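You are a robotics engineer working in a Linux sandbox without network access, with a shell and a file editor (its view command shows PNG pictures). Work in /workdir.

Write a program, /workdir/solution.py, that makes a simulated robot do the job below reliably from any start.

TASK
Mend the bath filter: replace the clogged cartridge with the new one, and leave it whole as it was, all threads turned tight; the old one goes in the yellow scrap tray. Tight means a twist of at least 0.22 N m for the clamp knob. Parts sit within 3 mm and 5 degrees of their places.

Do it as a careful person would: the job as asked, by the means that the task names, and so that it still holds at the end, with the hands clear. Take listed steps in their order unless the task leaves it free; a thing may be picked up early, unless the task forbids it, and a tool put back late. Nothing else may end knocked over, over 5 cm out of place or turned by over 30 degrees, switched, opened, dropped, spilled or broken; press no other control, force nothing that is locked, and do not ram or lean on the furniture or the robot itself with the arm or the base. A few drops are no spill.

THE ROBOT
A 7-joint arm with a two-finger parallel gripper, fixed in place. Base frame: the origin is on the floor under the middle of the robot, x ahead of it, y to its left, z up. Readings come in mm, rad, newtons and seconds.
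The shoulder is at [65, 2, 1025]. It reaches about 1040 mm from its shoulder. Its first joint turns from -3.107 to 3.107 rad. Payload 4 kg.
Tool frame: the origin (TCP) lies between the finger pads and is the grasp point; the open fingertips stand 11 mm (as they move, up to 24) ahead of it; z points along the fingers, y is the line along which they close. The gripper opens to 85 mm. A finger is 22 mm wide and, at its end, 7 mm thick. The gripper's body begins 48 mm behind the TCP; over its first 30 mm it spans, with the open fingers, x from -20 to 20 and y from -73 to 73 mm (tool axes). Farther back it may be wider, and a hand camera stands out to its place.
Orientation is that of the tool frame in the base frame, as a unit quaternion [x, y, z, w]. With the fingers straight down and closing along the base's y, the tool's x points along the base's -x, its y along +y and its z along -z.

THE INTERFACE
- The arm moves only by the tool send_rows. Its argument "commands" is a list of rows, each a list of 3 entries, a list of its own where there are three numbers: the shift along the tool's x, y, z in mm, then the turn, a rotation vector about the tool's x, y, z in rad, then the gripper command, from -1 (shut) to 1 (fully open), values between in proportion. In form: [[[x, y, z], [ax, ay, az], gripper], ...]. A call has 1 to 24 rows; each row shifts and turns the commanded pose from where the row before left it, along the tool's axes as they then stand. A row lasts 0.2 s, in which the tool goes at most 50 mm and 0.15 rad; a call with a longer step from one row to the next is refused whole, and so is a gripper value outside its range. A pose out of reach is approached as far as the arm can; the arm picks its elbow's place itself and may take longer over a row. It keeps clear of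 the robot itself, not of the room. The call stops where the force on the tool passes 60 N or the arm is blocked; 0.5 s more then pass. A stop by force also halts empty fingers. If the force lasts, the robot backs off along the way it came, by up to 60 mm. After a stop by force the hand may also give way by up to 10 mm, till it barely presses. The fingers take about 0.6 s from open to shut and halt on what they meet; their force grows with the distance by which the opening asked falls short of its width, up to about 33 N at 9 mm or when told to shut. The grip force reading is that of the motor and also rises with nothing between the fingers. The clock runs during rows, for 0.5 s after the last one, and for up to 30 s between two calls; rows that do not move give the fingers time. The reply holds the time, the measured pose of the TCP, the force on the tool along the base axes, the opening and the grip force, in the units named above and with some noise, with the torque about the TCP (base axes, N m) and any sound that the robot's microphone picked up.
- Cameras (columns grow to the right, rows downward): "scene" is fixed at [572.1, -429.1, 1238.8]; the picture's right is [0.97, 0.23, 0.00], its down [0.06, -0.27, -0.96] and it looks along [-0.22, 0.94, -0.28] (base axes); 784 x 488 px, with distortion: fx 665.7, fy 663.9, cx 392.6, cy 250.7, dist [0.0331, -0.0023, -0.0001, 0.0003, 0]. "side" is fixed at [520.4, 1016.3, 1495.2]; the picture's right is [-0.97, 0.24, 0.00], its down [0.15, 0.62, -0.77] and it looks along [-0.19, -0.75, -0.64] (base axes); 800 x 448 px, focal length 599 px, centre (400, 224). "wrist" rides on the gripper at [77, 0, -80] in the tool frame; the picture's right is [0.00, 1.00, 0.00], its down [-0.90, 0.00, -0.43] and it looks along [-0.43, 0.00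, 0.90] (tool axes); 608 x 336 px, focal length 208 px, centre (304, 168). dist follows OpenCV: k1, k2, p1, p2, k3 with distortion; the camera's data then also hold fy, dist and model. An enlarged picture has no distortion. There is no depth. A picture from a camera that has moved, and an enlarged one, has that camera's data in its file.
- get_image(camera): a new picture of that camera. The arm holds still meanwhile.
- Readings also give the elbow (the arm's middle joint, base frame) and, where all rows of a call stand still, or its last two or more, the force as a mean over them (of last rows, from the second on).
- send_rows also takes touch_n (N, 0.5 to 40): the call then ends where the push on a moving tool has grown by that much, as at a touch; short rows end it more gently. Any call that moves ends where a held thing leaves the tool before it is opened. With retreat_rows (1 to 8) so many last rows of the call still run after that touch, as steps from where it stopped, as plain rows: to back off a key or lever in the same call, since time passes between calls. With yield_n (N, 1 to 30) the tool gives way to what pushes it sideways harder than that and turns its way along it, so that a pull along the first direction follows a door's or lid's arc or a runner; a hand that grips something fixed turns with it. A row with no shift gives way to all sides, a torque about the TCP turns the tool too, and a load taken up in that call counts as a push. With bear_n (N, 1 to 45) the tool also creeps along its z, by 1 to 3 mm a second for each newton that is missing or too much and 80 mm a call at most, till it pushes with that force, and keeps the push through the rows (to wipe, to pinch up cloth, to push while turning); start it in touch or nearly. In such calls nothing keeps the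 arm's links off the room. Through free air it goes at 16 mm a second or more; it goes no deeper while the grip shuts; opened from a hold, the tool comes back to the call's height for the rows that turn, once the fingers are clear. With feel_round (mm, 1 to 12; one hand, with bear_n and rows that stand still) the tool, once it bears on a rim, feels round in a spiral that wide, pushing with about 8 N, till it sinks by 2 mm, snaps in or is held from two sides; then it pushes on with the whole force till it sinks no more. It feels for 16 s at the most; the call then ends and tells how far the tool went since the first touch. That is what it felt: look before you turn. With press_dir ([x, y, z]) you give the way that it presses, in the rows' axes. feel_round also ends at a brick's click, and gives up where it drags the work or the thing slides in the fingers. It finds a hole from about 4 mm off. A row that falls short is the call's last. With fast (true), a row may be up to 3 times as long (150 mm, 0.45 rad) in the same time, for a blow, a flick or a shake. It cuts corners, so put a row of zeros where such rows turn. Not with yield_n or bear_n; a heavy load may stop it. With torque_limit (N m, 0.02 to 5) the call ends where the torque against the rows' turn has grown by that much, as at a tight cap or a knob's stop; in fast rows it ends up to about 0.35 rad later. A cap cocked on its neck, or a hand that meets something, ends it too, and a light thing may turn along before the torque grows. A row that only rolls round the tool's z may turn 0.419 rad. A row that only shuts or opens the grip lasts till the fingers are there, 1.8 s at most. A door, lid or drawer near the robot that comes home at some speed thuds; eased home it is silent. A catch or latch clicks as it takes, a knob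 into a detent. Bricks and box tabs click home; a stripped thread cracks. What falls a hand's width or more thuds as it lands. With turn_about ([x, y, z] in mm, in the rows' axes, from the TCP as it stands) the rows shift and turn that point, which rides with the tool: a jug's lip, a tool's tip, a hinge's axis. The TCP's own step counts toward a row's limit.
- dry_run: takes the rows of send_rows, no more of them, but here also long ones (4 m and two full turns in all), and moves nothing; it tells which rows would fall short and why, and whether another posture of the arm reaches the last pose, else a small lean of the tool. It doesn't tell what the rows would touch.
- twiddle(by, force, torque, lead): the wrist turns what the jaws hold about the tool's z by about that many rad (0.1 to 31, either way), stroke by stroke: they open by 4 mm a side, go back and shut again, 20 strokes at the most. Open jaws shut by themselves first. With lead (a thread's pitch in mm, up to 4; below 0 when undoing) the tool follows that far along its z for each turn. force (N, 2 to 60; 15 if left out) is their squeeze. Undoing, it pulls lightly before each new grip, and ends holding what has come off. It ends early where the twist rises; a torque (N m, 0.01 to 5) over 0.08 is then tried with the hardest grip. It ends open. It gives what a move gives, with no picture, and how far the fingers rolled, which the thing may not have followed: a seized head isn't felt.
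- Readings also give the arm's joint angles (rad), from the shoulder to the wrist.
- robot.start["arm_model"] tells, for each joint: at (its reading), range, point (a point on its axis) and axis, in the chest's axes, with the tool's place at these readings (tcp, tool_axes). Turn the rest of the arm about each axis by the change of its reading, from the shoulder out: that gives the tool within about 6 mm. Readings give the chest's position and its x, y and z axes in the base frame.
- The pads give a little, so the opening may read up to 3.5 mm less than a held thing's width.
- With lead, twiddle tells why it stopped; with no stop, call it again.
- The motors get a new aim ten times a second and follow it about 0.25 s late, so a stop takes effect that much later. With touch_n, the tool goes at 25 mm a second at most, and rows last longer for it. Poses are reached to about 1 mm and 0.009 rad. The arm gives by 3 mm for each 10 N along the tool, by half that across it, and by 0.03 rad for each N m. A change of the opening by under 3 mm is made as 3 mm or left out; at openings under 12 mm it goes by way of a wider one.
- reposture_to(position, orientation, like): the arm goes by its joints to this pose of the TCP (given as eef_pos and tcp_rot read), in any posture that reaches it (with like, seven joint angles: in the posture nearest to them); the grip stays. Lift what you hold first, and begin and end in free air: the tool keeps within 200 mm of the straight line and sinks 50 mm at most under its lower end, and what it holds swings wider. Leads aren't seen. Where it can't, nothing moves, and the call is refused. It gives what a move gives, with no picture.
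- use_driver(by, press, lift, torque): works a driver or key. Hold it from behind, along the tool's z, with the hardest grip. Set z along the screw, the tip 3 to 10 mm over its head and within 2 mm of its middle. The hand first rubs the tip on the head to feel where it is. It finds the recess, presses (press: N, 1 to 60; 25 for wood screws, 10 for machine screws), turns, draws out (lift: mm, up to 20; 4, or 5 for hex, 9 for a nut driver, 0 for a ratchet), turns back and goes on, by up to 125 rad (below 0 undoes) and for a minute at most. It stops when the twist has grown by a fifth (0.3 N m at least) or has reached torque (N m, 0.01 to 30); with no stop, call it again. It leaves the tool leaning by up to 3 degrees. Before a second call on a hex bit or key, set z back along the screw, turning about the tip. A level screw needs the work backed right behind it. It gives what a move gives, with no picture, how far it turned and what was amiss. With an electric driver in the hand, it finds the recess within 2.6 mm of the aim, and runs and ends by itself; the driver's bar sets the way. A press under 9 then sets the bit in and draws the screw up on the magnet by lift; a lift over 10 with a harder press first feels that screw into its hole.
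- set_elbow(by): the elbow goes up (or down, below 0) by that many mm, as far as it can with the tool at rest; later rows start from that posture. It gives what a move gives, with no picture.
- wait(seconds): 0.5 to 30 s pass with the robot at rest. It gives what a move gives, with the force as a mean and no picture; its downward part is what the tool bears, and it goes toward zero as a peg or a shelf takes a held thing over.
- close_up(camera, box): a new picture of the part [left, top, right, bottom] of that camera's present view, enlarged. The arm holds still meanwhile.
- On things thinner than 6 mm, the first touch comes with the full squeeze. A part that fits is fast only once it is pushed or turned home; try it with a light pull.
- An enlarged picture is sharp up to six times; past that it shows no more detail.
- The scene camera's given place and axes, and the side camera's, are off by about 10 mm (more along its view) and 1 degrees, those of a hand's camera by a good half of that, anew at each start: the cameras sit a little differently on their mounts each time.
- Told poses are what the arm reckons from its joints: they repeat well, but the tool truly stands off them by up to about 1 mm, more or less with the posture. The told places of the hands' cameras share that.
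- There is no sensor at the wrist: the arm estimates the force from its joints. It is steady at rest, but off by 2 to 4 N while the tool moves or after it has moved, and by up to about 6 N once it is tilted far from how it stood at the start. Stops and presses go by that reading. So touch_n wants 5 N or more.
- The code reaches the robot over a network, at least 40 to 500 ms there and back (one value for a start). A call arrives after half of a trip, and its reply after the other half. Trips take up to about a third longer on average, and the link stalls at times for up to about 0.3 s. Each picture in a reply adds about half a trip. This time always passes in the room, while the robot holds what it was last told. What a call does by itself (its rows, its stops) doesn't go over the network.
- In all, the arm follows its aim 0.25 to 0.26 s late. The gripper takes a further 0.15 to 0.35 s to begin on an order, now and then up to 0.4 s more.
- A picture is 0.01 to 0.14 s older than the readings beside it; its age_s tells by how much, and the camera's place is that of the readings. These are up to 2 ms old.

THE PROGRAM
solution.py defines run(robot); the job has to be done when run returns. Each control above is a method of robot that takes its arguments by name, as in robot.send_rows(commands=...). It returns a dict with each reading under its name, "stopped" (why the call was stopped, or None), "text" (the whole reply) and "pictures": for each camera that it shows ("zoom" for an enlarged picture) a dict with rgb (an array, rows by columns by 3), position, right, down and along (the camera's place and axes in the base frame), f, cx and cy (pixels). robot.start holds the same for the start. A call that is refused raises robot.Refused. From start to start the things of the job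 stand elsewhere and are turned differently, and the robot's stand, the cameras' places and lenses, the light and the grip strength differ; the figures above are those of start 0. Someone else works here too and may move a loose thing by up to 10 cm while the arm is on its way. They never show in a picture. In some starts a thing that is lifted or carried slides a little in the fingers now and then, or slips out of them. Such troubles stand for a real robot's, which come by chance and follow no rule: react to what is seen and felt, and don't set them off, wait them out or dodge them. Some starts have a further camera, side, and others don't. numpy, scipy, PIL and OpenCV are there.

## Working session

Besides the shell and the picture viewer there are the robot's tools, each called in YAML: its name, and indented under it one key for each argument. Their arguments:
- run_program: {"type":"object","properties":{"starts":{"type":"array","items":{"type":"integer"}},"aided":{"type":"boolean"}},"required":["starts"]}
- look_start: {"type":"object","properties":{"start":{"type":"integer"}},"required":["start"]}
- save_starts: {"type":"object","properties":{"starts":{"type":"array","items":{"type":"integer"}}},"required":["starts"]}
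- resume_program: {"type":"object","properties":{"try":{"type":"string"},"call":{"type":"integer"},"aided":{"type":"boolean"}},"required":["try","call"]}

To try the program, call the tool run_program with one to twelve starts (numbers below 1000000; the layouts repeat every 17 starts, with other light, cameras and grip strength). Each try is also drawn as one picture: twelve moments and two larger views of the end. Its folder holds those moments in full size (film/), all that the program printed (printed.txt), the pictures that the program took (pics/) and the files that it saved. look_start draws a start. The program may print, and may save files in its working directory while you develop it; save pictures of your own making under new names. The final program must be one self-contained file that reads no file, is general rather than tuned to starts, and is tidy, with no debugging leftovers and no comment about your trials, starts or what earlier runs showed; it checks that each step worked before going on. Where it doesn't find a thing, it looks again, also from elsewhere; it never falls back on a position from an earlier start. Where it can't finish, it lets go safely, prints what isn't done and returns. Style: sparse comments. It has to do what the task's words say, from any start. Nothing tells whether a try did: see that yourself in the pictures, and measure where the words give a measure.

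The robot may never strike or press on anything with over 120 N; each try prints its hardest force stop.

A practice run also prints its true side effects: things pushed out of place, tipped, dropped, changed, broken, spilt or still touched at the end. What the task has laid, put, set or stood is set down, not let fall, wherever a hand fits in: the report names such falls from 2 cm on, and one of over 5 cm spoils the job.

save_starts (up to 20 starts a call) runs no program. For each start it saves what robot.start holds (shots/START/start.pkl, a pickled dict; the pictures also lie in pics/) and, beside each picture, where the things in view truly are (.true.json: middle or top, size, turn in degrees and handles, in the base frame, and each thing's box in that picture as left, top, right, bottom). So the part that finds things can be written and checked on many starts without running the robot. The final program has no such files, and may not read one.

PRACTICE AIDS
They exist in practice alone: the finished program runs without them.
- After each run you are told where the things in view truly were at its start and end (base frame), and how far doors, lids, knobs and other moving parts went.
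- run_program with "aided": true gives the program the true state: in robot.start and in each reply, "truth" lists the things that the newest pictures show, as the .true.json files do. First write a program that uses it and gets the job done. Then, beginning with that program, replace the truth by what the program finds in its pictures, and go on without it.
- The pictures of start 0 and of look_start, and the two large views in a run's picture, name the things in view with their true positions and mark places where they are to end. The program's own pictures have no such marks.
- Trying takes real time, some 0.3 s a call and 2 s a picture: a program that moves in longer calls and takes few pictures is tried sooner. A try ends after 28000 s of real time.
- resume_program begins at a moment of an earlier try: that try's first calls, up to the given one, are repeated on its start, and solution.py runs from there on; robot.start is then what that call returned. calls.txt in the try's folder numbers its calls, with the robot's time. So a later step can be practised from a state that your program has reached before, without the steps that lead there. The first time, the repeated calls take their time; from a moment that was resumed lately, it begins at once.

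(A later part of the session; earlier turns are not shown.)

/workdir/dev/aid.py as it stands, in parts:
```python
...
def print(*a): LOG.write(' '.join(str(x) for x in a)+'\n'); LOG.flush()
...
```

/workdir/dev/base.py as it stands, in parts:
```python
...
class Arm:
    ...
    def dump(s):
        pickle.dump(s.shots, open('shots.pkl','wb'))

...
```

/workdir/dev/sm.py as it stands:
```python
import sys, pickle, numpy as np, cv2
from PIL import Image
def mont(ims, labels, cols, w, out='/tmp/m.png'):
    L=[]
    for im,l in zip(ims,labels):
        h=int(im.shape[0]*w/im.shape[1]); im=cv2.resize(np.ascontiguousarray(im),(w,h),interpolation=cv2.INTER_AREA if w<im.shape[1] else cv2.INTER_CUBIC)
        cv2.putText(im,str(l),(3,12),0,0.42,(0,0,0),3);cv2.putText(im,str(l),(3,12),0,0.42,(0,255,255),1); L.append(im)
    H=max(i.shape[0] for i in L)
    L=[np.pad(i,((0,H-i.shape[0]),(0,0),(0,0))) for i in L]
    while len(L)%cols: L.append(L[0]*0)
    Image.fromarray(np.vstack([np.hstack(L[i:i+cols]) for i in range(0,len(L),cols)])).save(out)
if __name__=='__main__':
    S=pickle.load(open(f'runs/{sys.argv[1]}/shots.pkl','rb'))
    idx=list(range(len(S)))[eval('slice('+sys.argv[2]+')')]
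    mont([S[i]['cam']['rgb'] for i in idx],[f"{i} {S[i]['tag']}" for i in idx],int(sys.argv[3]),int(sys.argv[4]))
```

View /tmp/m.png

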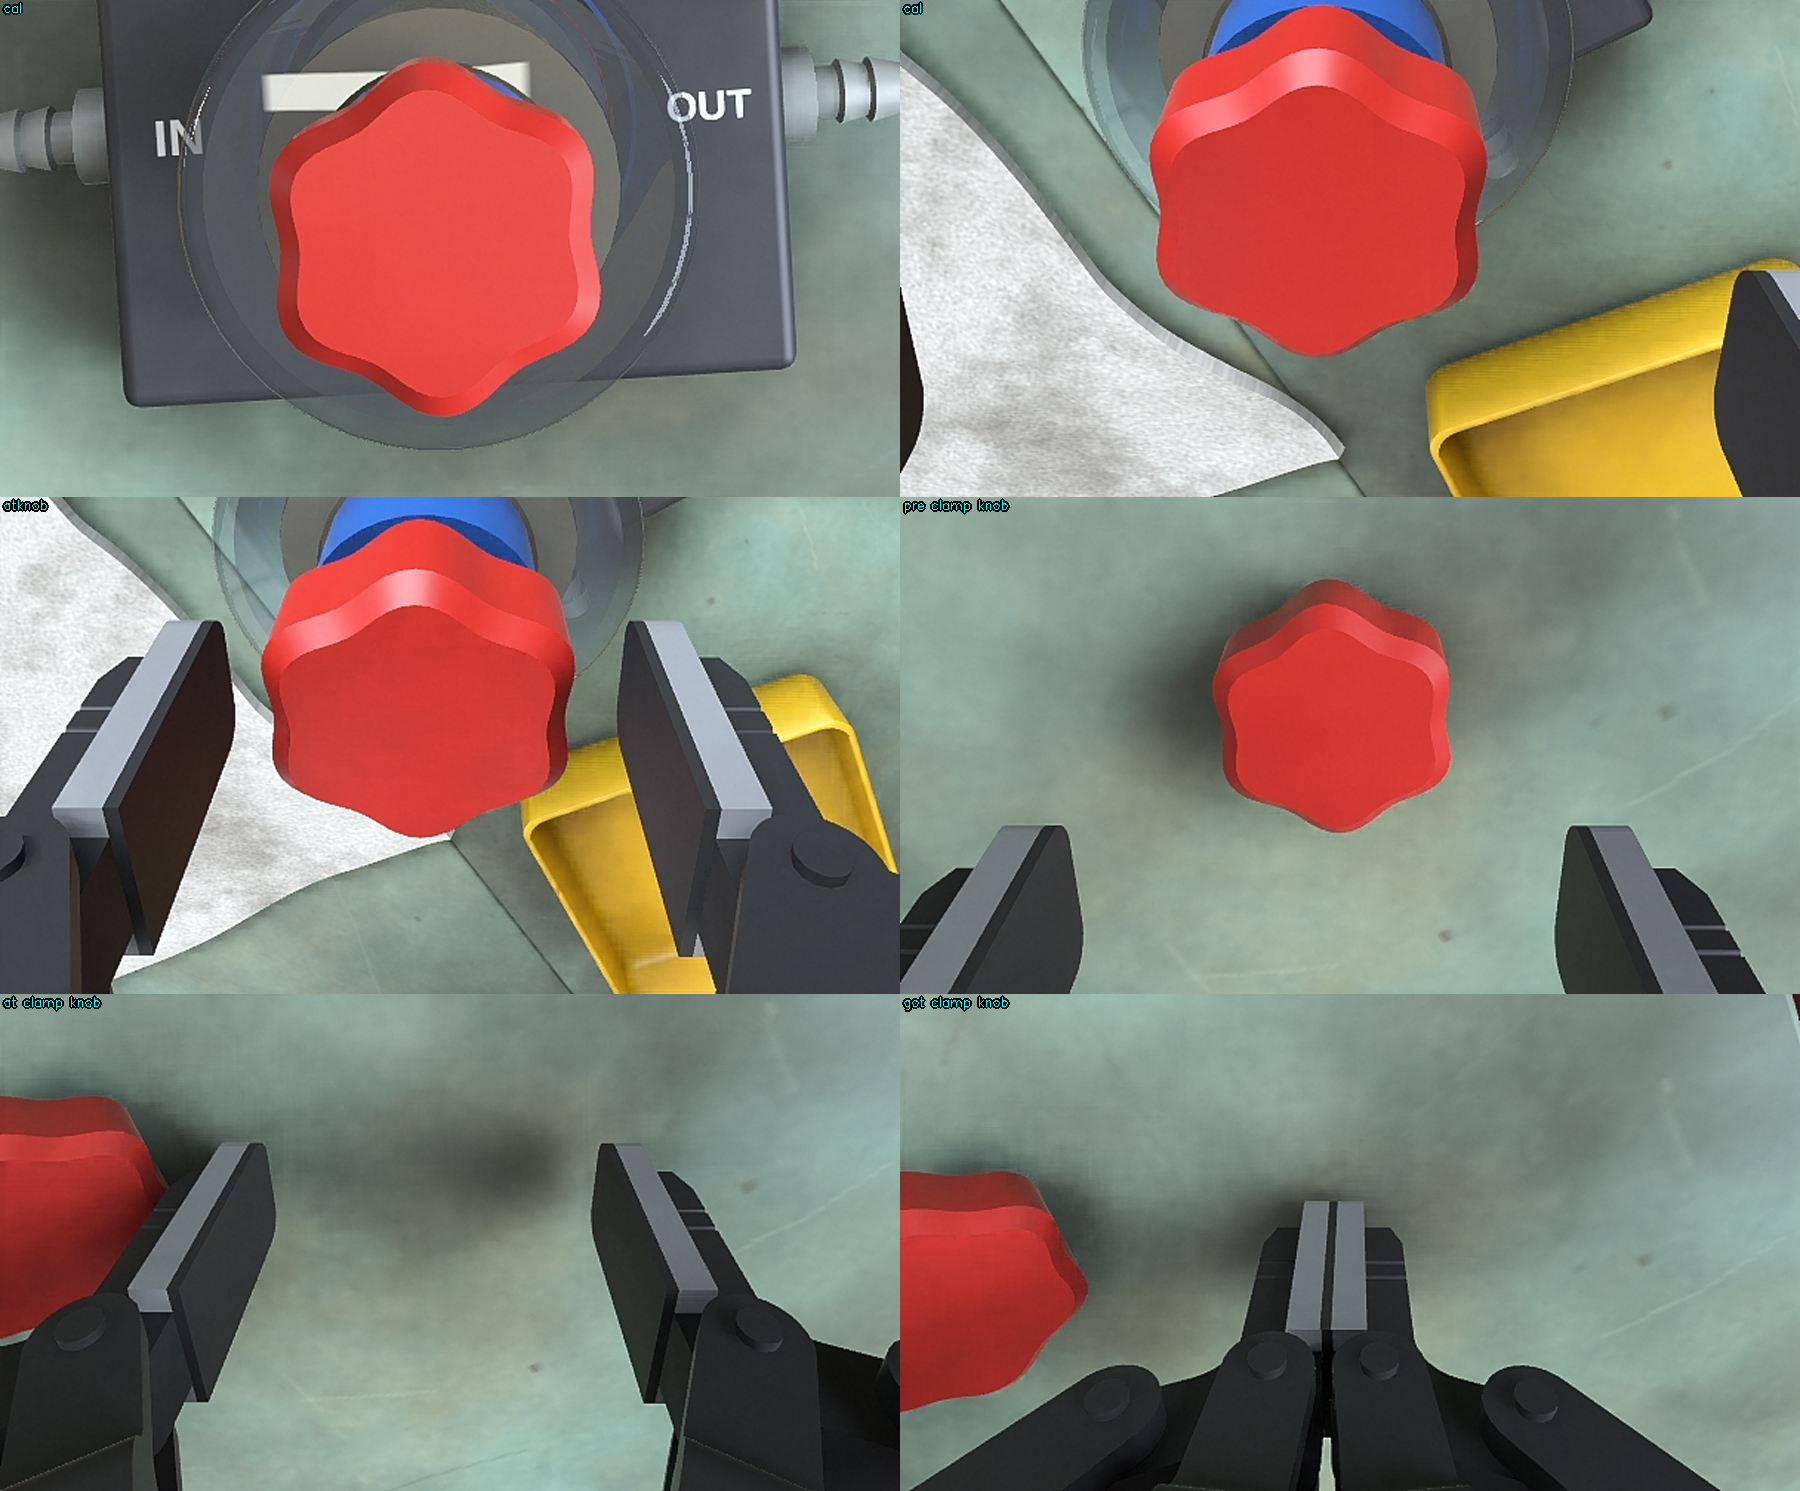

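```bash
cd /workdir; cat > dev/data.py <<'EOF'
import pickle,glob,os
RUNS=['runs/009_start0']+[d for d in sorted(glob.glob('runs/010_*'))+sorted(glob.glob('runs/012_*')) if not d.endswith('010_start7')]
def load(d): return pickle.load(open(d+'/shots.pkl','rb'))
EOF
cat > /tmp/a.py <<'EOF'
import sys
sys.path.insert(0,'dev')
from sm import mont
from data import *
ims=[];L=[]
for d in RUNS:
    S=load(d); ims.append(S[0]['cam']['rgb']); L.append(d[5:])
mont(ims,L,4,480)
EOF
python /tmp/a.py
```

```text
(no output)
```

View /tmp/m.png

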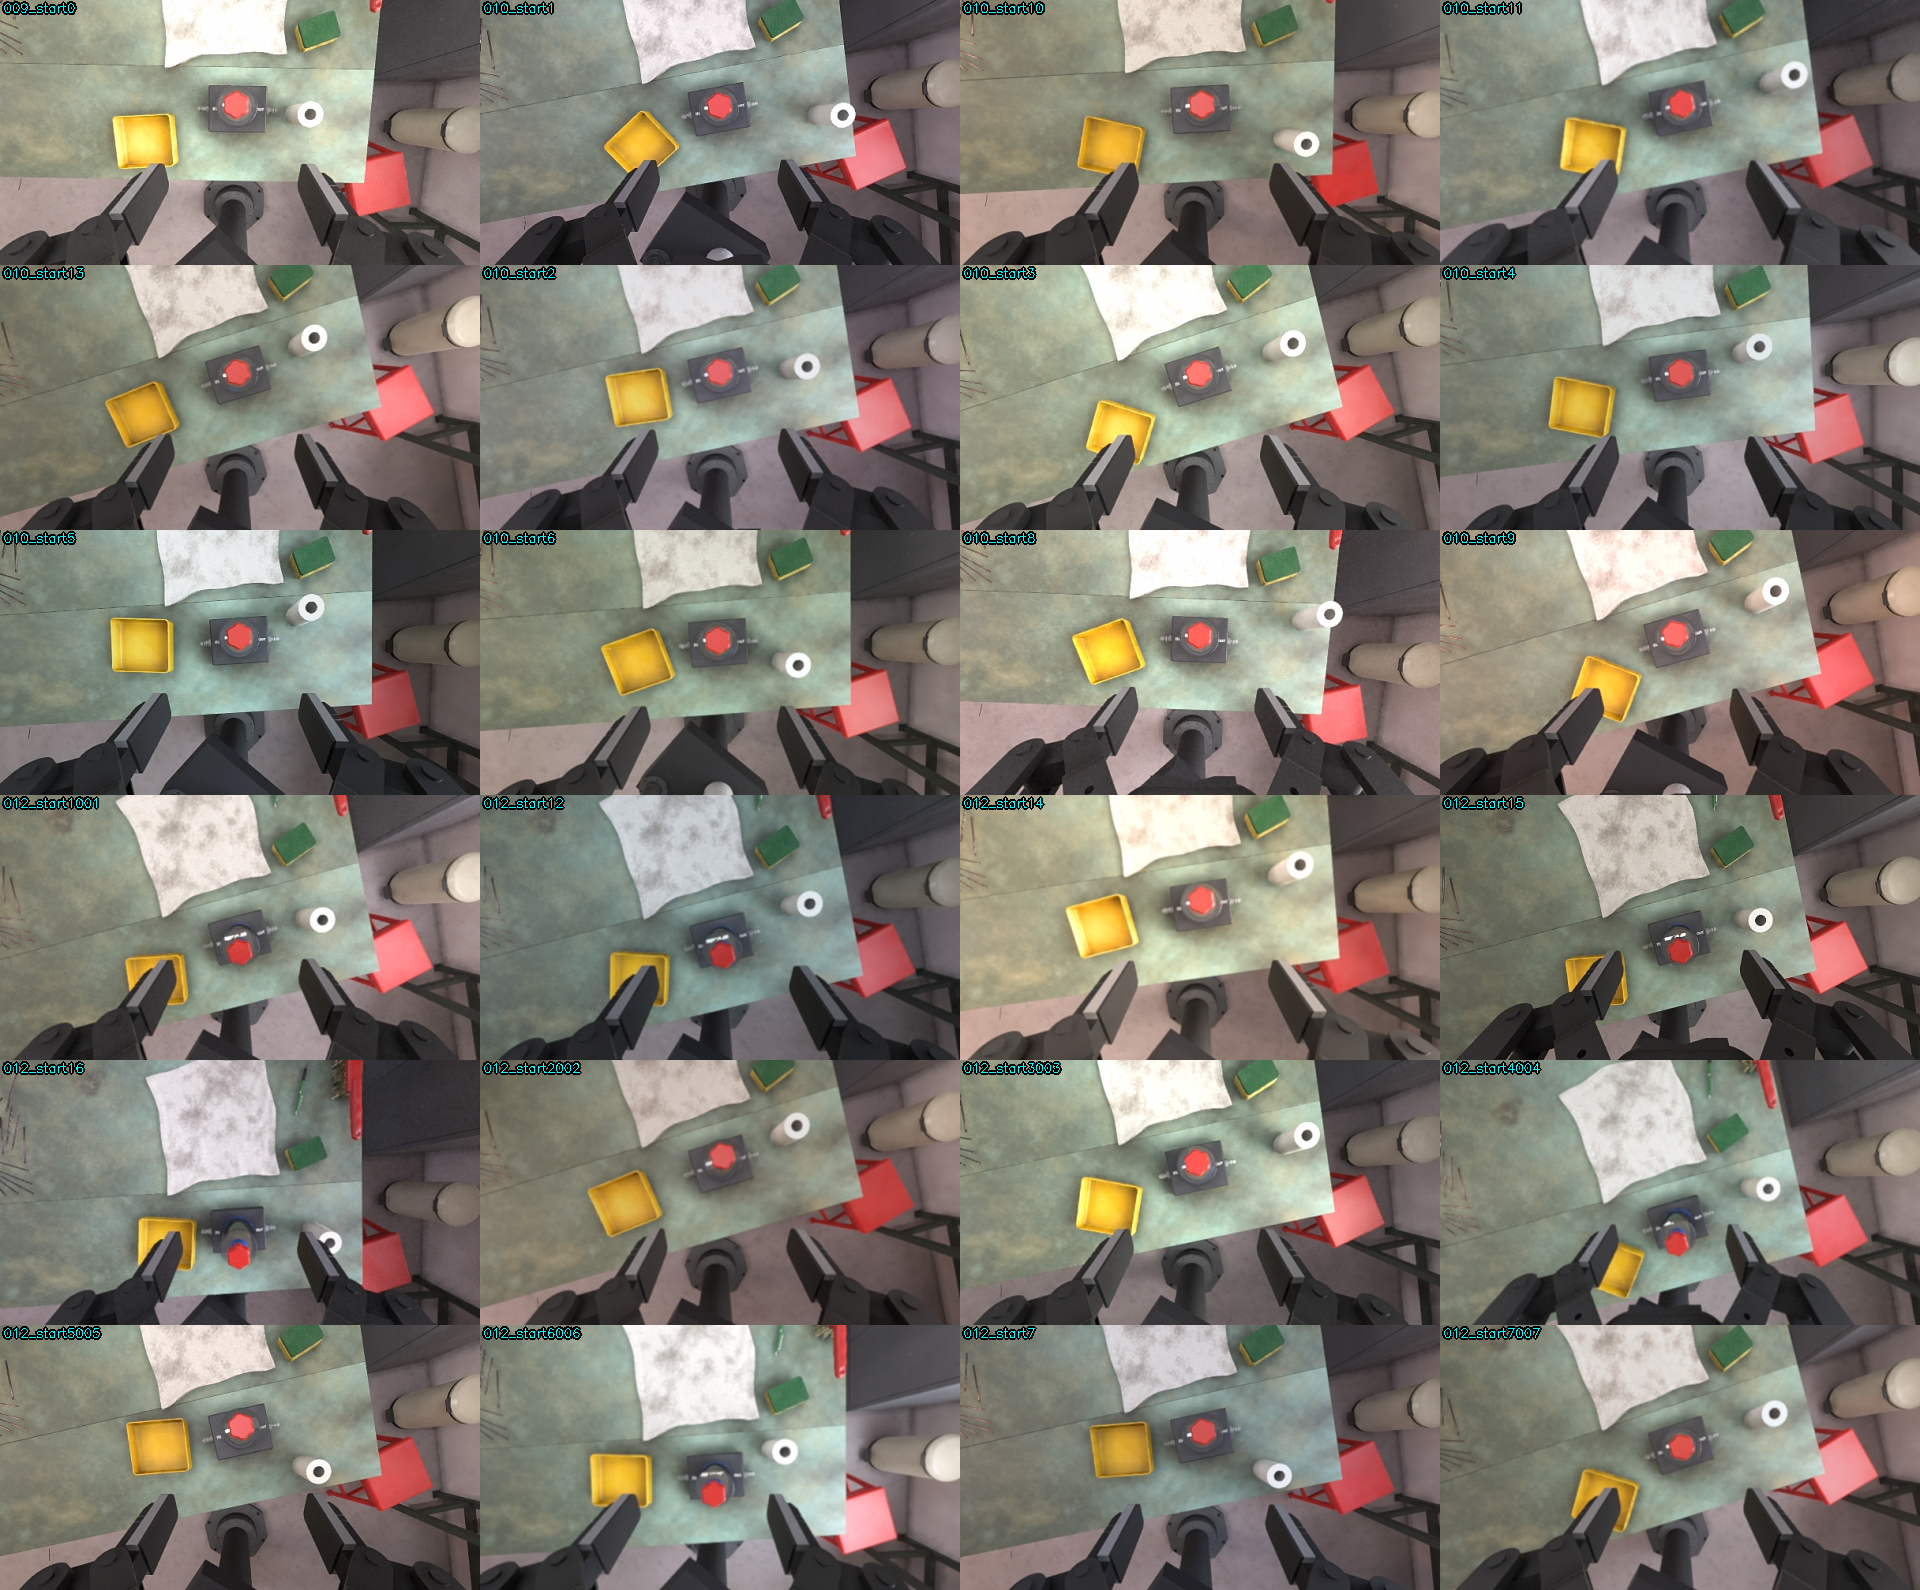

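```bash
cd /workdir; cat > /tmp/a.py <<'EOF'
import sys, numpy as np, cv2
sys.path.insert(0,'dev')
from sm import mont
from data import *
def project(c, P):
    d = np.asarray(P, float) - c['position']
    z = d @ c['along']
    return np.stack([c['cx'] + c['f'] * (d @ c['right']) / z, c['cy'] + c['f'] * (d @ c['down']) / z], -1)
u = np.array([1,-1,0])/2**.5; v = np.array([1,1,0])/2**.5
ims=[];L=[]
for d in RUNS:
    S=load(d); c=S[0]['cam']; im=cv2.GaussianBlur(c['rgb'].astype(np.float32),(0,0),1.2)
    lg=np.log(im+8)
    g=lg[...,1]-0.5*(lg[...,0]+lg[...,2]); w=lg[...,0]-lg[...,2]
    T={t['name']:t for t in S[0]['truth']}
    k=np.array(T['clamp knob']['centre']);k[2]=760
    def at(P):
        x,y=project(c,P).round().astype(int); x=min(x,607);y=max(y,0); return np.round([lg[y,x].mean(),g[y,x],w[y,x]],2)
    n=np.array(T['new cartridge']['centre'])+[0,0,50]
    a=np.linspace(0,6.28,100); P=k+170*np.stack([np.cos(a),np.sin(a),0*a],1); q=project(c,P).round().astype(int)
    b=np.round([np.median(x[q[:,1],q[:,0]]) for x in (lg.mean(-1),g,w)],2)
    print(d[5:].ljust(14),'bench',b,'rag',at(k+v*220),'new',at(n+u*20),'floor',at(k-v*260-u*300))
    ims.append(cv2.applyColorMap(np.clip((g-b[1]+0.15)/0.3*255,0,255).astype(np.uint8),cv2.COLORMAP_JET)[...,::-1]); L.append(d[5:])
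mont(ims[::2],L[::2],4,480)
EOF
python /tmp/a.py
```

```text
009_start0     bench [5.26 0.09 0.05] rag [5.57 0.   0.  ] new [5.57 0.   0.  ] floor [ 4.4  -0.    0.06]
010_start1     bench [ 5.04  0.06 -0.02] rag [ 5.51 -0.02  0.02] new [ 5.54 -0.01  0.01] floor [ 4.09 -0.06 -0.02]
010_start10    bench [4.97 0.09 0.07] rag [ 5.41 -0.    0.12] new [5.21 0.01 0.06] floor [ 4.13 -0.02  0.09]
010_start11    bench [ 5.04  0.08 -0.  ] rag [ 5.46 -0.01  0.02] new [ 5.43 -0.   -0.02] floor [ 4.42 -0.05  0.01]
010_start13    bench [5.04 0.08 0.05] rag [ 5.44 -0.    0.09] new [5.57 0.   0.  ] floor [ 4.95 -0.05  0.15]
010_start2     bench [ 5.11  0.06 -0.  ] rag [ 5.45 -0.01 -0.  ] new [ 5.48 -0.   -0.01] floor [ 4.23 -0.05  0.01]
010_start3     bench [5.2  0.09 0.05] rag [5.57 0.   0.  ] new [5.57 0.   0.  ] floor [ 5.11 -0.03  0.14]
010_start4     bench [ 5.12  0.08 -0.02] rag [ 5.45  0.01 -0.01] new [ 5.48  0.01 -0.04] floor [ 4.13 -0.05 -0.01]
010_start5     bench [ 5.13  0.09 -0.06] rag [ 5.49  0.01 -0.02] new [ 5.51  0.   -0.02] floor [ 4.15 -0.   -0.11]
010_start6     bench [5.02 0.11 0.05] rag [5.41 0.02 0.06] new [ 5.56  0.01 -0.02] floor [ 4.19 -0.01  0.05]
010_start8     bench [5.28 0.08 0.05] rag [ 5.57  0.   -0.  ] new [ 5.44 -0.    0.01] floor [ 4.88 -0.03  0.02]
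010_start9     bench [5.16 0.06 0.09] rag [5.54 0.02 0.06] new [5.57 0.   0.  ] floor [ 5.11 -0.07  0.23]
012_start1001  bench [5.05 0.08 0.03] rag [ 5.49 -0.    0.07] new [ 5.57 -0.    0.  ] floor [ 5.01 -0.06  0.13]
012_start12    bench [ 4.94  0.08 -0.09] rag [ 5.36  0.   -0.05] new [ 5.1   0.01 -0.06] floor [ 4.9  -0.05  0.  ]
012_start14    bench [5.23 0.09 0.14] rag [5.54 0.03 0.09] new [5.37 0.01 0.08] floor [ 4.64 -0.01  0.15]
012_start15    bench [4.92 0.09 0.05] rag [5.33 0.01 0.09] new [5.52 0.   0.03] floor [ 4.89 -0.04  0.13]
012_start16    bench [ 5.05  0.06 -0.03] rag [ 5.46 -0.03  0.  ] new [ 5.46 -0.   -0.01] floor [ 3.84 -0.03  0.02]
012_start2002  bench [4.95 0.06 0.09] rag [ 5.3  -0.01  0.1 ] new [ 5.44 -0.    0.03] floor [ 4.1  -0.03  0.1 ]
012_start3003  bench [5.25 0.1  0.03] rag [5.56 0.01 0.03] new [5.53 0.02 0.01] floor [ 4.48 -0.01  0.03]
012_start4004  bench [ 5.04  0.09 -0.01] rag [5.49 0.   0.01] new [ 5.16  0.07 -0.03] floor [ 3.53 -0.02  0.1 ]
012_start5005  bench [4.98 0.08 0.04] rag [ 5.46 -0.01  0.08] new [ 5.35 -0.    0.03] floor [ 3.99 -0.05  0.06]
012_start6006  bench [ 5.21  0.08 -0.03] rag [ 5.53 -0.01  0.02] new [ 5.44  0.03 -0.01] floor [ 5.01 -0.05  0.05]
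012_start7     bench [ 4.94  0.07 -0.03] rag [ 5.39 -0.02 -0.01] new [ 5.51 -0.01 -0.05] floor [ 4.04 -0.04 -0.11]
012_start7007  bench [5.03 0.08 0.04] rag [ 5.41 -0.    0.05] new [ 5.33  0.   -0.02] floor [ 4.89 -0.06  0.12]
```

View /tmp/m.png

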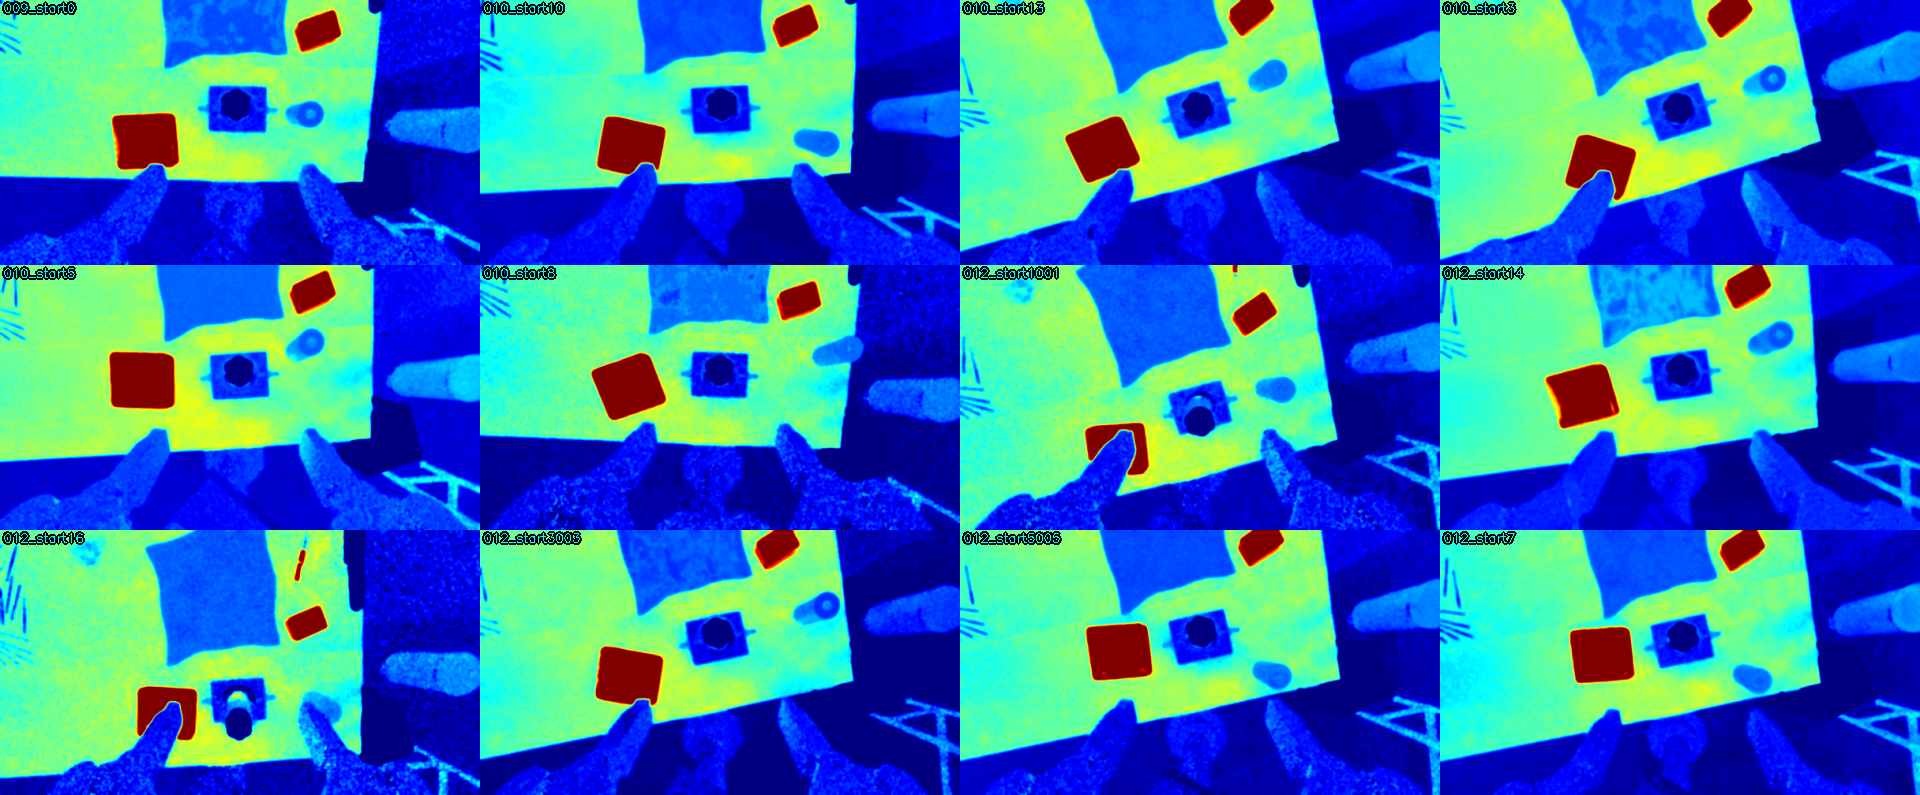

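```bash
mkdir -p /workdir/src; cd /workdir; cat > src/a_vision.py <<'EOF'
"""Mend the bath filter: knob off, bowl off, swap the cartridge, bowl on, knob tight.

Lengths are in mm, angles in rad. A part's frame lies in the middle of its top face, z along its axis.
"""
from dataclasses import dataclass

import cv2
import numpy as np
from scipy.optimize import least_squares
from scipy.spatial.transform import Rotation

UP = np.array([0.0, 0.0, 1.0])


# ---------------------------------------------------------------- geometry

def turn(vector):
    return Rotation.from_rotvec(vector).as_matrix()


def angle_of(R):
    return Rotation.from_matrix(R).magnitude()


def unit(v):
    return v / np.maximum(np.linalg.norm(v, axis=-1, keepdims=True), 1e-9)


def heading(angle):
    return np.stack([np.cos(angle), np.sin(angle), 0 * angle], -1)


def wrap(angle, period=2 * np.pi):
    return (angle + period / 2) % period - period / 2


def apart(a, b):
    return np.linalg.norm((a - b)[..., :2], axis=-1)


def swing(a, b):
    """The shortest rotation that takes direction a to direction b."""
    normal = np.cross(a, b)
    return turn(unit(normal) * np.arctan2(np.linalg.norm(normal), a @ b))


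class Pose:
    def __init__(self, p, R=np.eye(3)):
        self.p, self.R = np.array(p, float), np.array(R, float)

    def __matmul__(self, other):
        return Pose(self.at(other.p), self.R @ other.R)

    def at(self, points):
        return np.asarray(points) @ self.R.T + self.p

    def local(self, points):
        return (points - self.p) @ self.R

    def inverse(self):
        return Pose(-self.p @ self.R, self.R.T)

    def shifted(self, by):
        return Pose(self.p + by, self.R)

    def nudged(self, twist):
        return self @ Pose(twist[:3], turn(twist[3:6]))

    @property
    def axis(self):
        return self.R[:, 2]

    @property
    def tilt(self):
        return np.arccos(np.clip(self.R[2, 2], -1, 1))


# ---------------------------------------------------------------- the parts

@dataclass(frozen=True)
class Part:
    name: str
    colour: str
    height: float
    drums: tuple      # visible cylinders: (radius, top, bottom)
    bores: tuple      # visible holes: (radius, z)
    solid: tuple      # outer profile: (radius, z)
    grip: float       # depth of the fingertips under the top face
    rests: tuple      # tilts at which it can lie

    @property
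    def width(self):
        return 2 * self.drums[0][0]


KNOB = Part('clamp knob', 'red', 26, ((20, -1, -19),), (),
            ((21, 0), (21, -19), (10, -26)), 20, (0, 0.66, np.pi / 2, np.pi))
BOWL = Part('filter bowl', 'blue', 132, ((19, 0, -17), (41.5, -125, -132)), ((4.75, 0),),
            ((19, 0), (40, -17), (41.5, -132)), 13, (0, np.pi / 2))
OLD, NEW = (Part(name, colour, 100, ((28, 0, -100),), ((13, 0), (13, -100)),
                 ((28, 0), (28, -100)), 26, (0, np.pi / 2))
            for name, colour in (('clogged cartridge', 'brown'), ('new cartridge', 'white')))


def lobed_rings(mean=19.7, lobe=1.3, top=0.88, chamfer=3.0, bottom=-19.0, foot=1.0):
    a = np.linspace(0, 2 * np.pi, 360, endpoint=False)
    ring = (mean + lobe * np.cos(6 * a))[:, None] * heading(a)
    return np.vstack([ring * top, ring - chamfer * UP, ring * foot + bottom * UP])


KNOB_POINTS = lobed_rings()


def outline(part, eyes, count):
    """Edge points, their tangents and their visibility, for each eye given in the part's frame."""
    ring = heading(np.linspace(0, 2 * np.pi, count, endpoint=False))
    along = np.cross(UP, ring)
    points, tangents, seen = [], [], []

    def add(P, T, visible):
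        shape = (len(eyes), P.shape[-2])
        points.append(np.broadcast_to(P, shape + (3,)))
        tangents.append(np.broadcast_to(T, shape + (3,)))
        seen.append(np.broadcast_to(visible, shape))

    height, out = eyes[:, 2:], np.linalg.norm(eyes[:, :2], axis=1, keepdims=True)
    bearing = np.arctan2(eyes[:, 1:2], eyes[:, :1])
    for radius, top, bottom in part.drums:
        facing = eyes @ ring.T > radius
        add(radius * ring + top * UP, along, facing | (height > top))
        add(radius * ring + bottom * UP, along, facing | (height < bottom))
        z = np.linspace(top, bottom, int(count * (top - bottom) / (6 * radius)) + 2)[1:-1]
        for side in (-1, 1):
            flank = bearing + side * np.arccos(np.minimum(radius / np.maximum(out, 1e-6), 1))
            add(radius * heading(flank) + z[:, None] * UP, UP, out > 1.3 * radius)
    for radius, z in part.bores:
        add(radius * ring[::2] + z * UP, along[::2], height > 15 if z == 0 else height < z - 15)
    return np.concatenate(points, 1), np.concatenate(tangents, 1), np.concatenate(seen, 1)


# ---------------------------------------------------------------- pictures

def sample(image, pixels):
    flat = pixels.reshape(-1, 2).astype(np.float32)
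    padded = np.pad(flat, ((0, -len(flat) % 1024), (0, 0))).reshape(-1, 1024, 2)
    values = cv2.remap(image, padded, None, cv2.INTER_LINEAR, borderMode=cv2.BORDER_REPLICATE)
    return values.reshape((-1,) + image.shape[2:])[:len(flat)].reshape(pixels.shape[:-1] + image.shape[2:])


def ramp(x, low, high):
    return np.clip((x - low) / (high - low), 0, 1).astype(np.float32)


def fingertip(opening):
    """How far the fingertips stand ahead of the TCP."""
    return np.interp(opening, [0, 20, 40, 56, 70, 85], [24, 23.7, 22, 19.5, 16, 11])


class View:
    """A picture with its camera; for the wrist camera also the hand that is in it."""

    def __init__(self, picture, mount=np.zeros(6), hand=None, opening=85.0):
        axes = np.array([picture['right'], picture['down'], picture['along']]).T
        self.told = Pose(picture['position'], Rotation.from_matrix(axes).as_matrix())
        self.camera = self.told.nudged(mount)
        self.f, self.centre = picture['f'], np.array([picture['cx'], picture['cy']])
        self.hand, self.opening = hand, opening
        self.rgb = np.asarray(picture['rgb'], np.float32)
        self.size = np.array(self.rgb.shape[1::-1])
        r, g, b = cv2.split(np.log(cv2.GaussianBlur(self.rgb, (0, 0), 1.0) + 10))
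        self.light, self.green, self.warm = (r + g + b) / 3, g - (r + b) / 2, r - b

    def project(self, points, camera=None):
        q = (camera or self.camera).local(points)
        return q[..., :2] / np.maximum(q[..., 2:], 1) * self.f + self.centre - 0.5

    def ray(self, pixels):
        xy = (np.asarray(pixels) + 0.5 - self.centre) / self.f
        return unit(np.concatenate([xy, np.ones_like(xy[..., :1])], -1)) @ self.camera.R.T

    def on_level(self, pixels, z):
        ray = self.ray(pixels)
        return self.camera.p + ray * (z - self.camera.p[2]) / np.minimum(ray[..., 2:], -1e-3)

    def scale(self, points):
        """Pixels per mm."""
        return self.f / np.maximum(self.camera.local(points)[..., 2], 1)

    def shows(self, points):
        pixels = self.project(points)
        inside = np.all((pixels > 2) & (pixels < self.size - 3), -1)
        if self.hand is not None:
            eye, q = self.hand.local(self.camera.p), self.hand.local(points)
            for x in (12, 4, -4, -12):
                share = (eye[0] - x) / np.maximum(eye[0] - q[..., 0], 1e-3)
                back = fingertip(self.opening) + 2 - (eye[2] + share * (q[..., 2] - eye[2]))
                out = abs(eye[1] + share * (q[..., 1] - eye[1])) - self.opening / 2
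                inside &= ~((share < 1) & (back > 0) & (out > -1) & (out < 10 + 0.6 * back))
        return inside

    def likeness(self, colour):
        green, warm = self.green, self.warm
        if colour == 'red':
            return ramp(-green, 0.08, 0.2) * ramp(warm, 0.15, 0.35)
        if colour == 'blue':
            return ramp(-warm, 0.3, 0.55)
        if colour == 'yellow':
            return ramp(green, 0.2, 0.35) * ramp(warm, 0.6, 0.9)
        if colour == 'brown':
            return ramp(warm, 0.25, 0.4) * ramp(green, -0.06, -0.02) * ramp(-green, -0.25, -0.17)
        return ramp(-abs(green), -0.06, -0.03) * ramp(-abs(warm - 0.03), -0.25, -0.15) * ramp(self.light, 4.2, 4.9)

    def contrast(self, colour):
        """Channels in which the edges of a part of that colour stand out."""
        r, g, b = cv2.split(cv2.GaussianBlur(self.rgb, (0, 0), 1.0))
        if colour == 'red':
            return cv2.merge([(r - g) / 150, 0 * r, 0 * r])
        weights = {'blue': (0.6, 0, 1.2), 'brown': (1, 2, 1), 'white': (1, 4, 0.7), 'yellow': (0.3, 1, 1)}[colour]
        return cv2.merge([weights[0] * self.light, weights[1] * self.green, weights[2] * self.warm])


# ---------------------------------------------------------------- fitting parts to pictures

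def normals_at(view, points, tangents):
    d = unit(view.project(points + 0.2 * tangents) - view.project(points))
    return np.stack([d[..., 1], -d[..., 0]], -1)


def expected_edges(part, pose, view):
    if part is KNOB:
        normals = heading(np.linspace(0, 2 * np.pi, 120, endpoint=False))[:, :2]
        points = KNOB_POINTS[np.argmax(view.project(pose.at(KNOB_POINTS)) @ normals.T, 0)]
    else:
        points, tangents, seen = (a[0] for a in outline(part, pose.local(view.camera.p)[None], 72))
        points = points[seen]
        normals = normals_at(view, pose.at(points), tangents[seen] @ pose.R.T)
    shown = view.shows(pose.at(points))
    return points[shown], normals[shown]


def nearest_edges(image, pixels, normals, span):
    """The offset along each normal of the best edge within span pixels, and its strength."""
    steps = np.arange(-np.ceil(span) - 2, np.ceil(span) + 3)
    across = normals[:, ::-1] * [1, -1]
    line = pixels[:, None] + steps[:, None] * normals[:, None]
    profile = np.mean([sample(image, line + k * across[:, None]) for k in (-1.5, 0, 1.5)], 0)
    slope = np.linalg.norm(profile[:, 2:] - profile[:, :-2], axis=-1)
    left, mid, right = slope[:, :-2], slope[:, 1:-1], slope[:, 2:]
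    merit = np.sqrt(np.minimum(mid, 0.4)) * np.exp(-(steps[2:-2] / span) ** 2) * ((mid >= left) & (mid > right))
    best = np.arange(len(pixels)), merit.argmax(1)
    peak = (right - left)[best] / np.maximum(2 * (2 * mid - left - right)[best], 1e-6)
    return steps[2:-2][best[1]] + np.clip(peak, -0.5, 0.5), ramp(mid[best], 0.015, 0.08) * (merit[best] > 0)


def refine(part, pose, views, slack=(20, 0.3), spans=(5, 3, 1.5, 0.8, 0.6), calibrate=False):
    """Fit the pose to the edges in the views; slack is how far (mm, rad) it may stray from the guess.

    Returns the pose, the share of its outline that lies on edges, and the camera's mounting error.
    """
    images = [view.contrast(part.colour) for view in views]
    prior = np.array([slack[0]] * 3 + [slack[1]] * 2 + [1.0] + ([10] * 3 + [0.02] * 3) * calibrate)
    x, share = np.zeros(len(prior)), 0.0
    for span in spans:
        now, found = pose.nudged(x), []
        for view, image in zip(views, images):
            if calibrate:
                view.camera = view.told.nudged(x[6:])
            points, normals = expected_edges(part, now, view)
            if len(points) < 12:
                return pose, 0.0, x[6:]
            pixels, scale = view.project(now.at(points)), float(view.scale(now.p))
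            offsets, strength = nearest_edges(image, pixels, normals, max(span * scale, 2))
            tolerance = max(span * scale / 3, 0.6)
            found.append((view, points, normals, np.sum(pixels * normals, 1) + offsets, strength, tolerance))

        def misses(x):
            moved = pose.nudged(x)
            return [(np.sum(view.project(moved.at(points), view.told.nudged(x[6:]) if calibrate else None)
                            * normals, 1) - target) / tolerance
                    for view, points, normals, target, _, tolerance in found]

        strengths = np.concatenate([f[4] for f in found])
        for _ in range(4):
            miss = np.concatenate(misses(x))
            weight = strengths / (1 + miss ** 2)
            J = np.stack([(np.concatenate(misses(x + 1e-4 * e)) - miss) / 1e-4 for e in np.eye(len(x))], 1)
            stiffness = 3 / prior ** 2
            x = x - np.linalg.solve(J.T * weight @ J + np.diag(stiffness), J.T * weight @ miss + stiffness * x)
        share = np.mean(strengths * (abs(np.concatenate(misses(x))) < 1.5))
    return pose.nudged(x), share, x[6:]
EOF
cat > dev/knobfit.py <<'EOF'
import sys, numpy as np
sys.path[:0]=['dev','src']
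from data import *
import a_vision as V
from a_vision import *
def tpose(t,h):
    return Pose(np.array(t['centre'])+[0,0,h/2], turn([0,0,np.radians(t['yaw'])]))
def T(s,n): return [t for t in s['truth'] if t['name']==n][0]
def mk(s,m=np.zeros(6)): return View(s['cam'],m,Pose(s['p'],s['R']),s['opening'])
if __name__=='__main__':
  for d in RUNS[:8]:
    S=load(d); cal=[s for s in S if s['tag'] in('cal','atknob')]
    p0=tpose(T(cal[0],'clamp knob'),26)
    vs=[mk(s) for s in cal]
    best=max((refine(KNOB,p0.nudged([0,0,0,0,0,a]),vs,(20,0.01),(8,8,5,3,1.5,0.8,0.6),True) for a in (0,0.52)),key=lambda r:r[1])
    p,q,m=best
    print(d,np.round(p.p-p0.p,2),round(np.degrees(np.arctan2(p.R[1,0],p.R[0,0])),1),round(q,2),np.round(m[:3],2),np.round(np.degrees(m[3:]),2))
EOF
time python dev/knobfit.py
```

```text
runs/009_start0 [-1.14  1.42  5.19] -14.4 0.67 [ 4.26  7.65 12.1 ] [ 1.01 -0.05 -0.46]
runs/010_start1 [-0.55 -0.71  3.08] -14.7 0.64 [1.03 7.49 2.94] [ 0.68  0.01 -0.  ]
runs/010_start10 [-0.    0.15  5.74] -14.5 0.61 [-3.84 10.92 11.72] [ 1.84  0.48 -0.55]
runs/010_start11 [ 0.5  -0.41  5.15] -16.1 0.65 [-0.12  9.49 10.53] [ 0.82 -0.5   0.64]
runs/010_start13 [-0.19  0.27  1.29] -74.9 0.63 [3.17 0.03 6.2 ] [0.17 0.32 0.05]
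runs/010_start2 [-1.32  0.48  4.02] -13.8 0.63 [0.74 6.12 3.16] [ 1.15  0.16 -0.66]
runs/010_start3 [-0.64  0.07  0.99] -15.4 0.66 [ 1.32  1.53 10.73] [1.01 0.14 0.17]
runs/010_start4 [-0.87  0.88  4.53] -15.2 0.63 [-0.87  2.73  7.87] [ 1.01 -0.26  0.12]
real	0m3.301s
user	0m3.096s
sys	0m0.215s
```

```bash
cd /workdir; cat > dev/knobfit2.py <<'EOF'
import sys, numpy as np
sys.path[:0]=['dev','src']
from knobfit import *
from scipy.sparse import lil_matrix
N=heading(np.linspace(0,2*np.pi,60,endpoint=False))[:,:2]
def support(v,c):
    r,g,b=cv2.split(cv2.GaussianBlur(v.rgb,(0,0),0.8))
    red=r-g
    m=(v.likeness('red')>0.5).astype(np.uint8)
    n,lab=cv2.connectedComponents(m); x,y=v.project(c).round().astype(int); m=(lab==lab[y,x])
    cs=max(cv2.findContours(m.astype(np.uint8),cv2.RETR_EXTERNAL,cv2.CHAIN_APPROX_NONE)[0],key=len)[:,0].astype(float)
    px=cs[np.argmax(cs@N.T,0)]
    off,st=nearest_edges(v.contrast('red'),px,N,4)
    return np.sum(px*N,1)+off
data=[]
for d in RUNS[::2]:
    S=load(d); cal=[s for s in S if s['tag'] in('cal','atknob')]
    p0=tpose(T(cal[0],'clamp knob'),26).nudged([0,0,0,0,0,0.5236]); vs=[mk(s) for s in cal]
    data.append((p0,vs,[support(v,p0.p) for v in vs]))
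def res(x):
    out=[]; P=lobed_rings(*x[:6])
    for i,(p0,vs,hs) in enumerate(data):
        y=x[6+10*i:16+10*i]; p=p0.nudged([*y[:3],0,0,y[3]])
        for v,h in zip(vs,hs):
            out.append(((v.project(p.at(P),v.told.nudged(y[4:]))@N.T).max(0)-h)/v.scale(p.p)/0.3)
        out.append(y[:3]/1.0); out.append(y[4:7]/6); out.append(y[7:]/0.01)
    return np.concatenate(out)
x=np.r_[19.7,1.3,0.88,3,-19,1,np.zeros(10*len(data))]
n=len(res(x))//len(data); sp=lil_matrix((n*len(data),len(x))); sp[:,:6]=1
for i in range(len(data)): sp[i*n:(i+1)*n,6+10*i:16+10*i]=1
r=least_squares(res,x,jac_sparsity=sp,loss='soft_l1',x_scale='jac',max_nfev=40,tr_options=dict(atol=1e-10,btol=1e-10))
print(np.round(r.x[:6],3)); np.set_printoptions(suppress=True,linewidth=150)
print(np.round(r.x[6:].reshape(-1,10)*[1,1,1,57.3,1,1,1,57.3,57.3,57.3],2))
R=r.fun.reshape(len(data),-1)[:,:360].reshape(len(data),6,60)*0.3
print(np.round(R.std(2),2)); print(np.round(R[0,:,::3],2))
EOF
time python dev/knobfit2.py
```

```text
[ 21.091   1.472   0.82    3.921 -18.253   0.998]
[[-1.17  1.22  1.66 -0.12  5.31  2.81  8.66 -0.06 -0.31  0.22]
 [-0.07  0.29 -0.07 -0.45 -2.9   2.89 11.14 -0.1   0.09  0.52]
 [-0.09  0.21 -0.84 -0.19  4.07 -4.37  1.9  -0.8   0.03  0.29]
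 [-0.53 -0.04 -1.22 -0.16  0.71 -2.86  6.69  0.01  0.41  0.05]
 [ 1.08 -1.14  0.59 -0.9   4.23  4.33  6.6   0.66 -0.18  0.8 ]
 [-0.67 -0.01  0.61 -0.19  1.83  4.44 -2.63  0.1   0.18 -0.18]
 [ 0.01 -0.3   0.85 -0.26  1.91  0.87  2.64 -0.32 -0.02  0.56]
 [ 0.59 -0.46  0.16  0.38 -1.85  1.05 10.49 -0.37 -0.06 -0.16]
 [ 0.7   0.29  0.91 -0.38 -0.69 -4.14 -6.45  0.5   0.29 -0.  ]
 [-0.33 -0.    0.01 -0.19  2.05 -1.77  4.15 -0.11  0.58 -0.  ]
 [ 0.71 -0.07  1.63 -0.83 -0.09 -1.9   6.51 -0.5  -0.    1.16]
 [-0.5  -0.24  1.51  0.2  -2.44 -7.59  1.08  0.2  -0.44 -0.3 ]]
[[0.03 0.05 0.16 0.15 0.09 0.14]
 [0.04 0.18 0.15 0.16 0.14 0.21]
 [0.05 0.12 0.09 0.21 0.07 0.11]
 [0.05 0.04 0.07 0.05 0.06 0.07]
 [0.05 0.19 0.09 0.14 0.43 0.22]
 [0.05 0.05 0.12 0.13 0.09 0.08]
 [0.03 0.07 0.1  0.14 0.11 0.06]
 [0.13 0.12 0.18 0.16 0.1  0.18]
 [0.05 0.09 0.1  0.22 0.11 0.13]
 [0.04 0.08 0.07 0.09 0.07 0.08]
 [0.06 0.08 0.06 0.07 0.11 0.11]
 [0.03 0.1  0.06 0.05 0.11 0.08]]
[[ 0.06  0.    0.01  0.03  0.02  0.16  0.04  0.02  0.03  0.04  0.14  0.02  0.02  0.04  0.09  0.1   0.02  0.01  0.06  0.02]
 [ 0.03 -0.   -0.01 -0.    0.05  0.13  0.02 -0.02 -0.04 -0.05 -0.01 -0.11 -0.13 -0.09 -0.07 -0.03 -0.02 -0.02 -0.01  0.02]
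 [ 0.05 -0.09 -0.17 -0.26 -0.23 -0.25 -0.17 -0.21 -0.16 -0.1  -0.04  0.02  0.09  0.13  0.15  0.24  0.11  0.19  0.05 -0.04]
 [-0.19 -0.24 -0.21 -0.17 -0.02  0.16  0.09  0.05  0.11  0.15  0.16  0.09  0.12  0.07 -0.06 -0.02 -0.11 -0.08 -0.15 -0.15]
 [ 0.05  0.04  0.02  0.01  0.02  0.08  0.04 -0.11 -0.13 -0.16 -0.2  -0.18 -0.2  -0.12 -0.11  0.01 -0.03  0.06  0.04  0.06]
 [ 0.11  0.06  0.11  0.1   0.18  0.24  0.22  0.28  0.04 -0.    0.04 -0.02  0.01 -0.03 -0.06  0.08 -0.02 -0.01 -0.03 -0.01]]
real	0m5.687s
user	0m5.197s
sys	0m0.566s
```

```bash
cd /workdir; python - <<'EOF'
import re
s=open('src/a_vision.py').read()
a=s.index('def lobed_rings'); b=s.index('def outline')
s=s[:a]+'''def lobed_rings():
    a = np.linspace(0, 2 * np.pi, 360, endpoint=False)
    ring = 21.05 * (1 + 0.07 * np.cos(6 * a))[:, None] * heading(a)
    return np.vstack([0.82 * ring, ring - 3.9 * UP, ring - 18.2 * UP])


KNOB_POINTS = lobed_rings()


'''+s[b:]
s=s.replace("((20, -1, -19),)","((21, -2, -18),)")
open('src/a_vision.py','w').write(s)
EOF
cat > dev/calall.py <<'EOF'
import sys, numpy as np, pickle
sys.path[:0]=['dev','src']
from knobfit import *
np.set_printoptions(suppress=True,linewidth=150)
M={}
for d in RUNS:
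    S=load(d); cal=[s for s in S if s['tag'] in('cal','atknob')]
    p0=tpose(T(cal[0],'clamp knob'),26).nudged([0,0,0,0,0,0.5236])
    vs=[mk(s) for s in cal]
    p,q,m=refine(KNOB,p0,vs,(20,0.003),(10,8,5,3,1.5,1,1),True)
    M[d]=m
    print(d,np.round(p.p-p0.p,2),round(q,2),np.round(m[:3],2),np.round(np.degrees(m[3:]),2))
print(np.mean(list(M.values()),0),np.std(list(M.values()),0))
pickle.dump(M,open('dev/mounts.pkl','wb'))
EOF
time python dev/calall.py
```

```text
runs/009_start0 [-0.83  1.48  1.9 ] 0.99 [5.3  3.09 8.64] [-0.   -0.31  0.23]
runs/010_start1 [-0.32 -0.75 -0.12] 1.0 [ 1.09  2.73 -1.06] [-0.36  0.04  0.43]
runs/010_start10 [ 0.02  0.29 -0.53] 1.0 [-2.93  2.52 11.84] [-0.19  0.11  0.57]
runs/010_start11 [ 0.66 -0.51  1.56] 1.0 [-1.62  5.06  7.55] [-0.07  0.02 -0.45]
runs/010_start13 [-0.05  0.22 -0.92] 1.0 [ 4.05 -4.37  2.23] [-0.8   0.02  0.23]
runs/010_start2 [-1.15  0.53  1.34] 1.0 [ 1.71  1.88 -0.74] [ 0.23 -0.08  0.53]
runs/010_start3 [-0.53  0.09 -1.18] 1.0 [ 0.68 -2.75  6.87] [0.03 0.42 0.04]
runs/010_start4 [-0.72  0.88  0.71] 1.0 [-2.41 -2.15  5.42] [ 0.06  0.29 -0.45]
runs/010_start5 [ 0.79 -1.33  0.75] 0.92 [4.16 4.75 6.63] [ 0.78 -0.15  0.87]
runs/010_start6 [ 0.29 -0.52 -0.49] 1.0 [ 3.67 -6.27  7.62] [-0.17  0.31  0.07]
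runs/010_start8 [-0.64  0.16  0.83] 0.99 [ 1.83  4.69 -2.59] [ 0.16  0.18 -0.24]
runs/010_start9 [-0.04 -0.8  -0.01] 1.0 [9.26 5.98 6.64] [ 0.28 -0.15  0.26]
runs/012_start1001 [-0.07 -0.28  1.12] 1.0 [1.91 1.22 2.59] [-0.24 -0.02  0.57]
runs/012_start12 [-0.4  -0.74 -0.17] 1.0 [-2.39 -1.06  9.6 ] [ 0.05 -0.27 -0.2 ]
runs/012_start14 [ 0.46 -0.64  0.4 ] 0.99 [-1.8   1.29 10.59] [-0.32 -0.06 -0.01]
runs/012_start15 [-1.06 -0.64 -0.95] 1.0 [-1.92  6.44 -1.04] [-0.33  0.3   0.48]
runs/012_start16 [0.74 0.12 1.19] 0.99 [-0.68 -3.79 -6.45] [ 0.57  0.28 -0.01]
runs/012_start2002 [ 1.33 -0.14 -0.57] 1.0 [-5.59 -3.64  1.17] [-0.48  0.29  0.44]
runs/012_start3003 [-0.31  0.08  0.18] 1.0 [ 2.01 -1.51  4.23] [-0.05  0.58 -0.05]
runs/012_start4004 [ 0.58 -0.2   0.41] 1.0 [  6.15  -1.4  -13.51] [ 0.37  0.04 -0.21]
runs/012_start5005 [ 0.66 -0.23  1.93] 1.0 [-0.09 -1.51  6.43] [-0.41 -0.01  1.16]
runs/012_start6006 [-1.14 -0.28  1.34] 1.0 [12.08 -1.1   6.34] [-0.09 -0.34 -0.36]
runs/012_start7 [-0.55 -0.09  1.84] 1.0 [-2.41 -7.17  0.98] [ 0.3  -0.45 -0.31]
runs/012_start7007 [ 0.55 -0.01  1.26] 1.0 [-0.23  3.74  2.31] [ 0.38 -0.49  0.76]
[ 1.32578843  0.27751732  3.42762633 -0.00022078  0.00040286  0.00316963] [4.0069536  3.8079231  5.6611014  0.00614318 0.00473598 0.00745944]
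real	0m4.566s
user	0m4.454s
sys	0m0.252s
```

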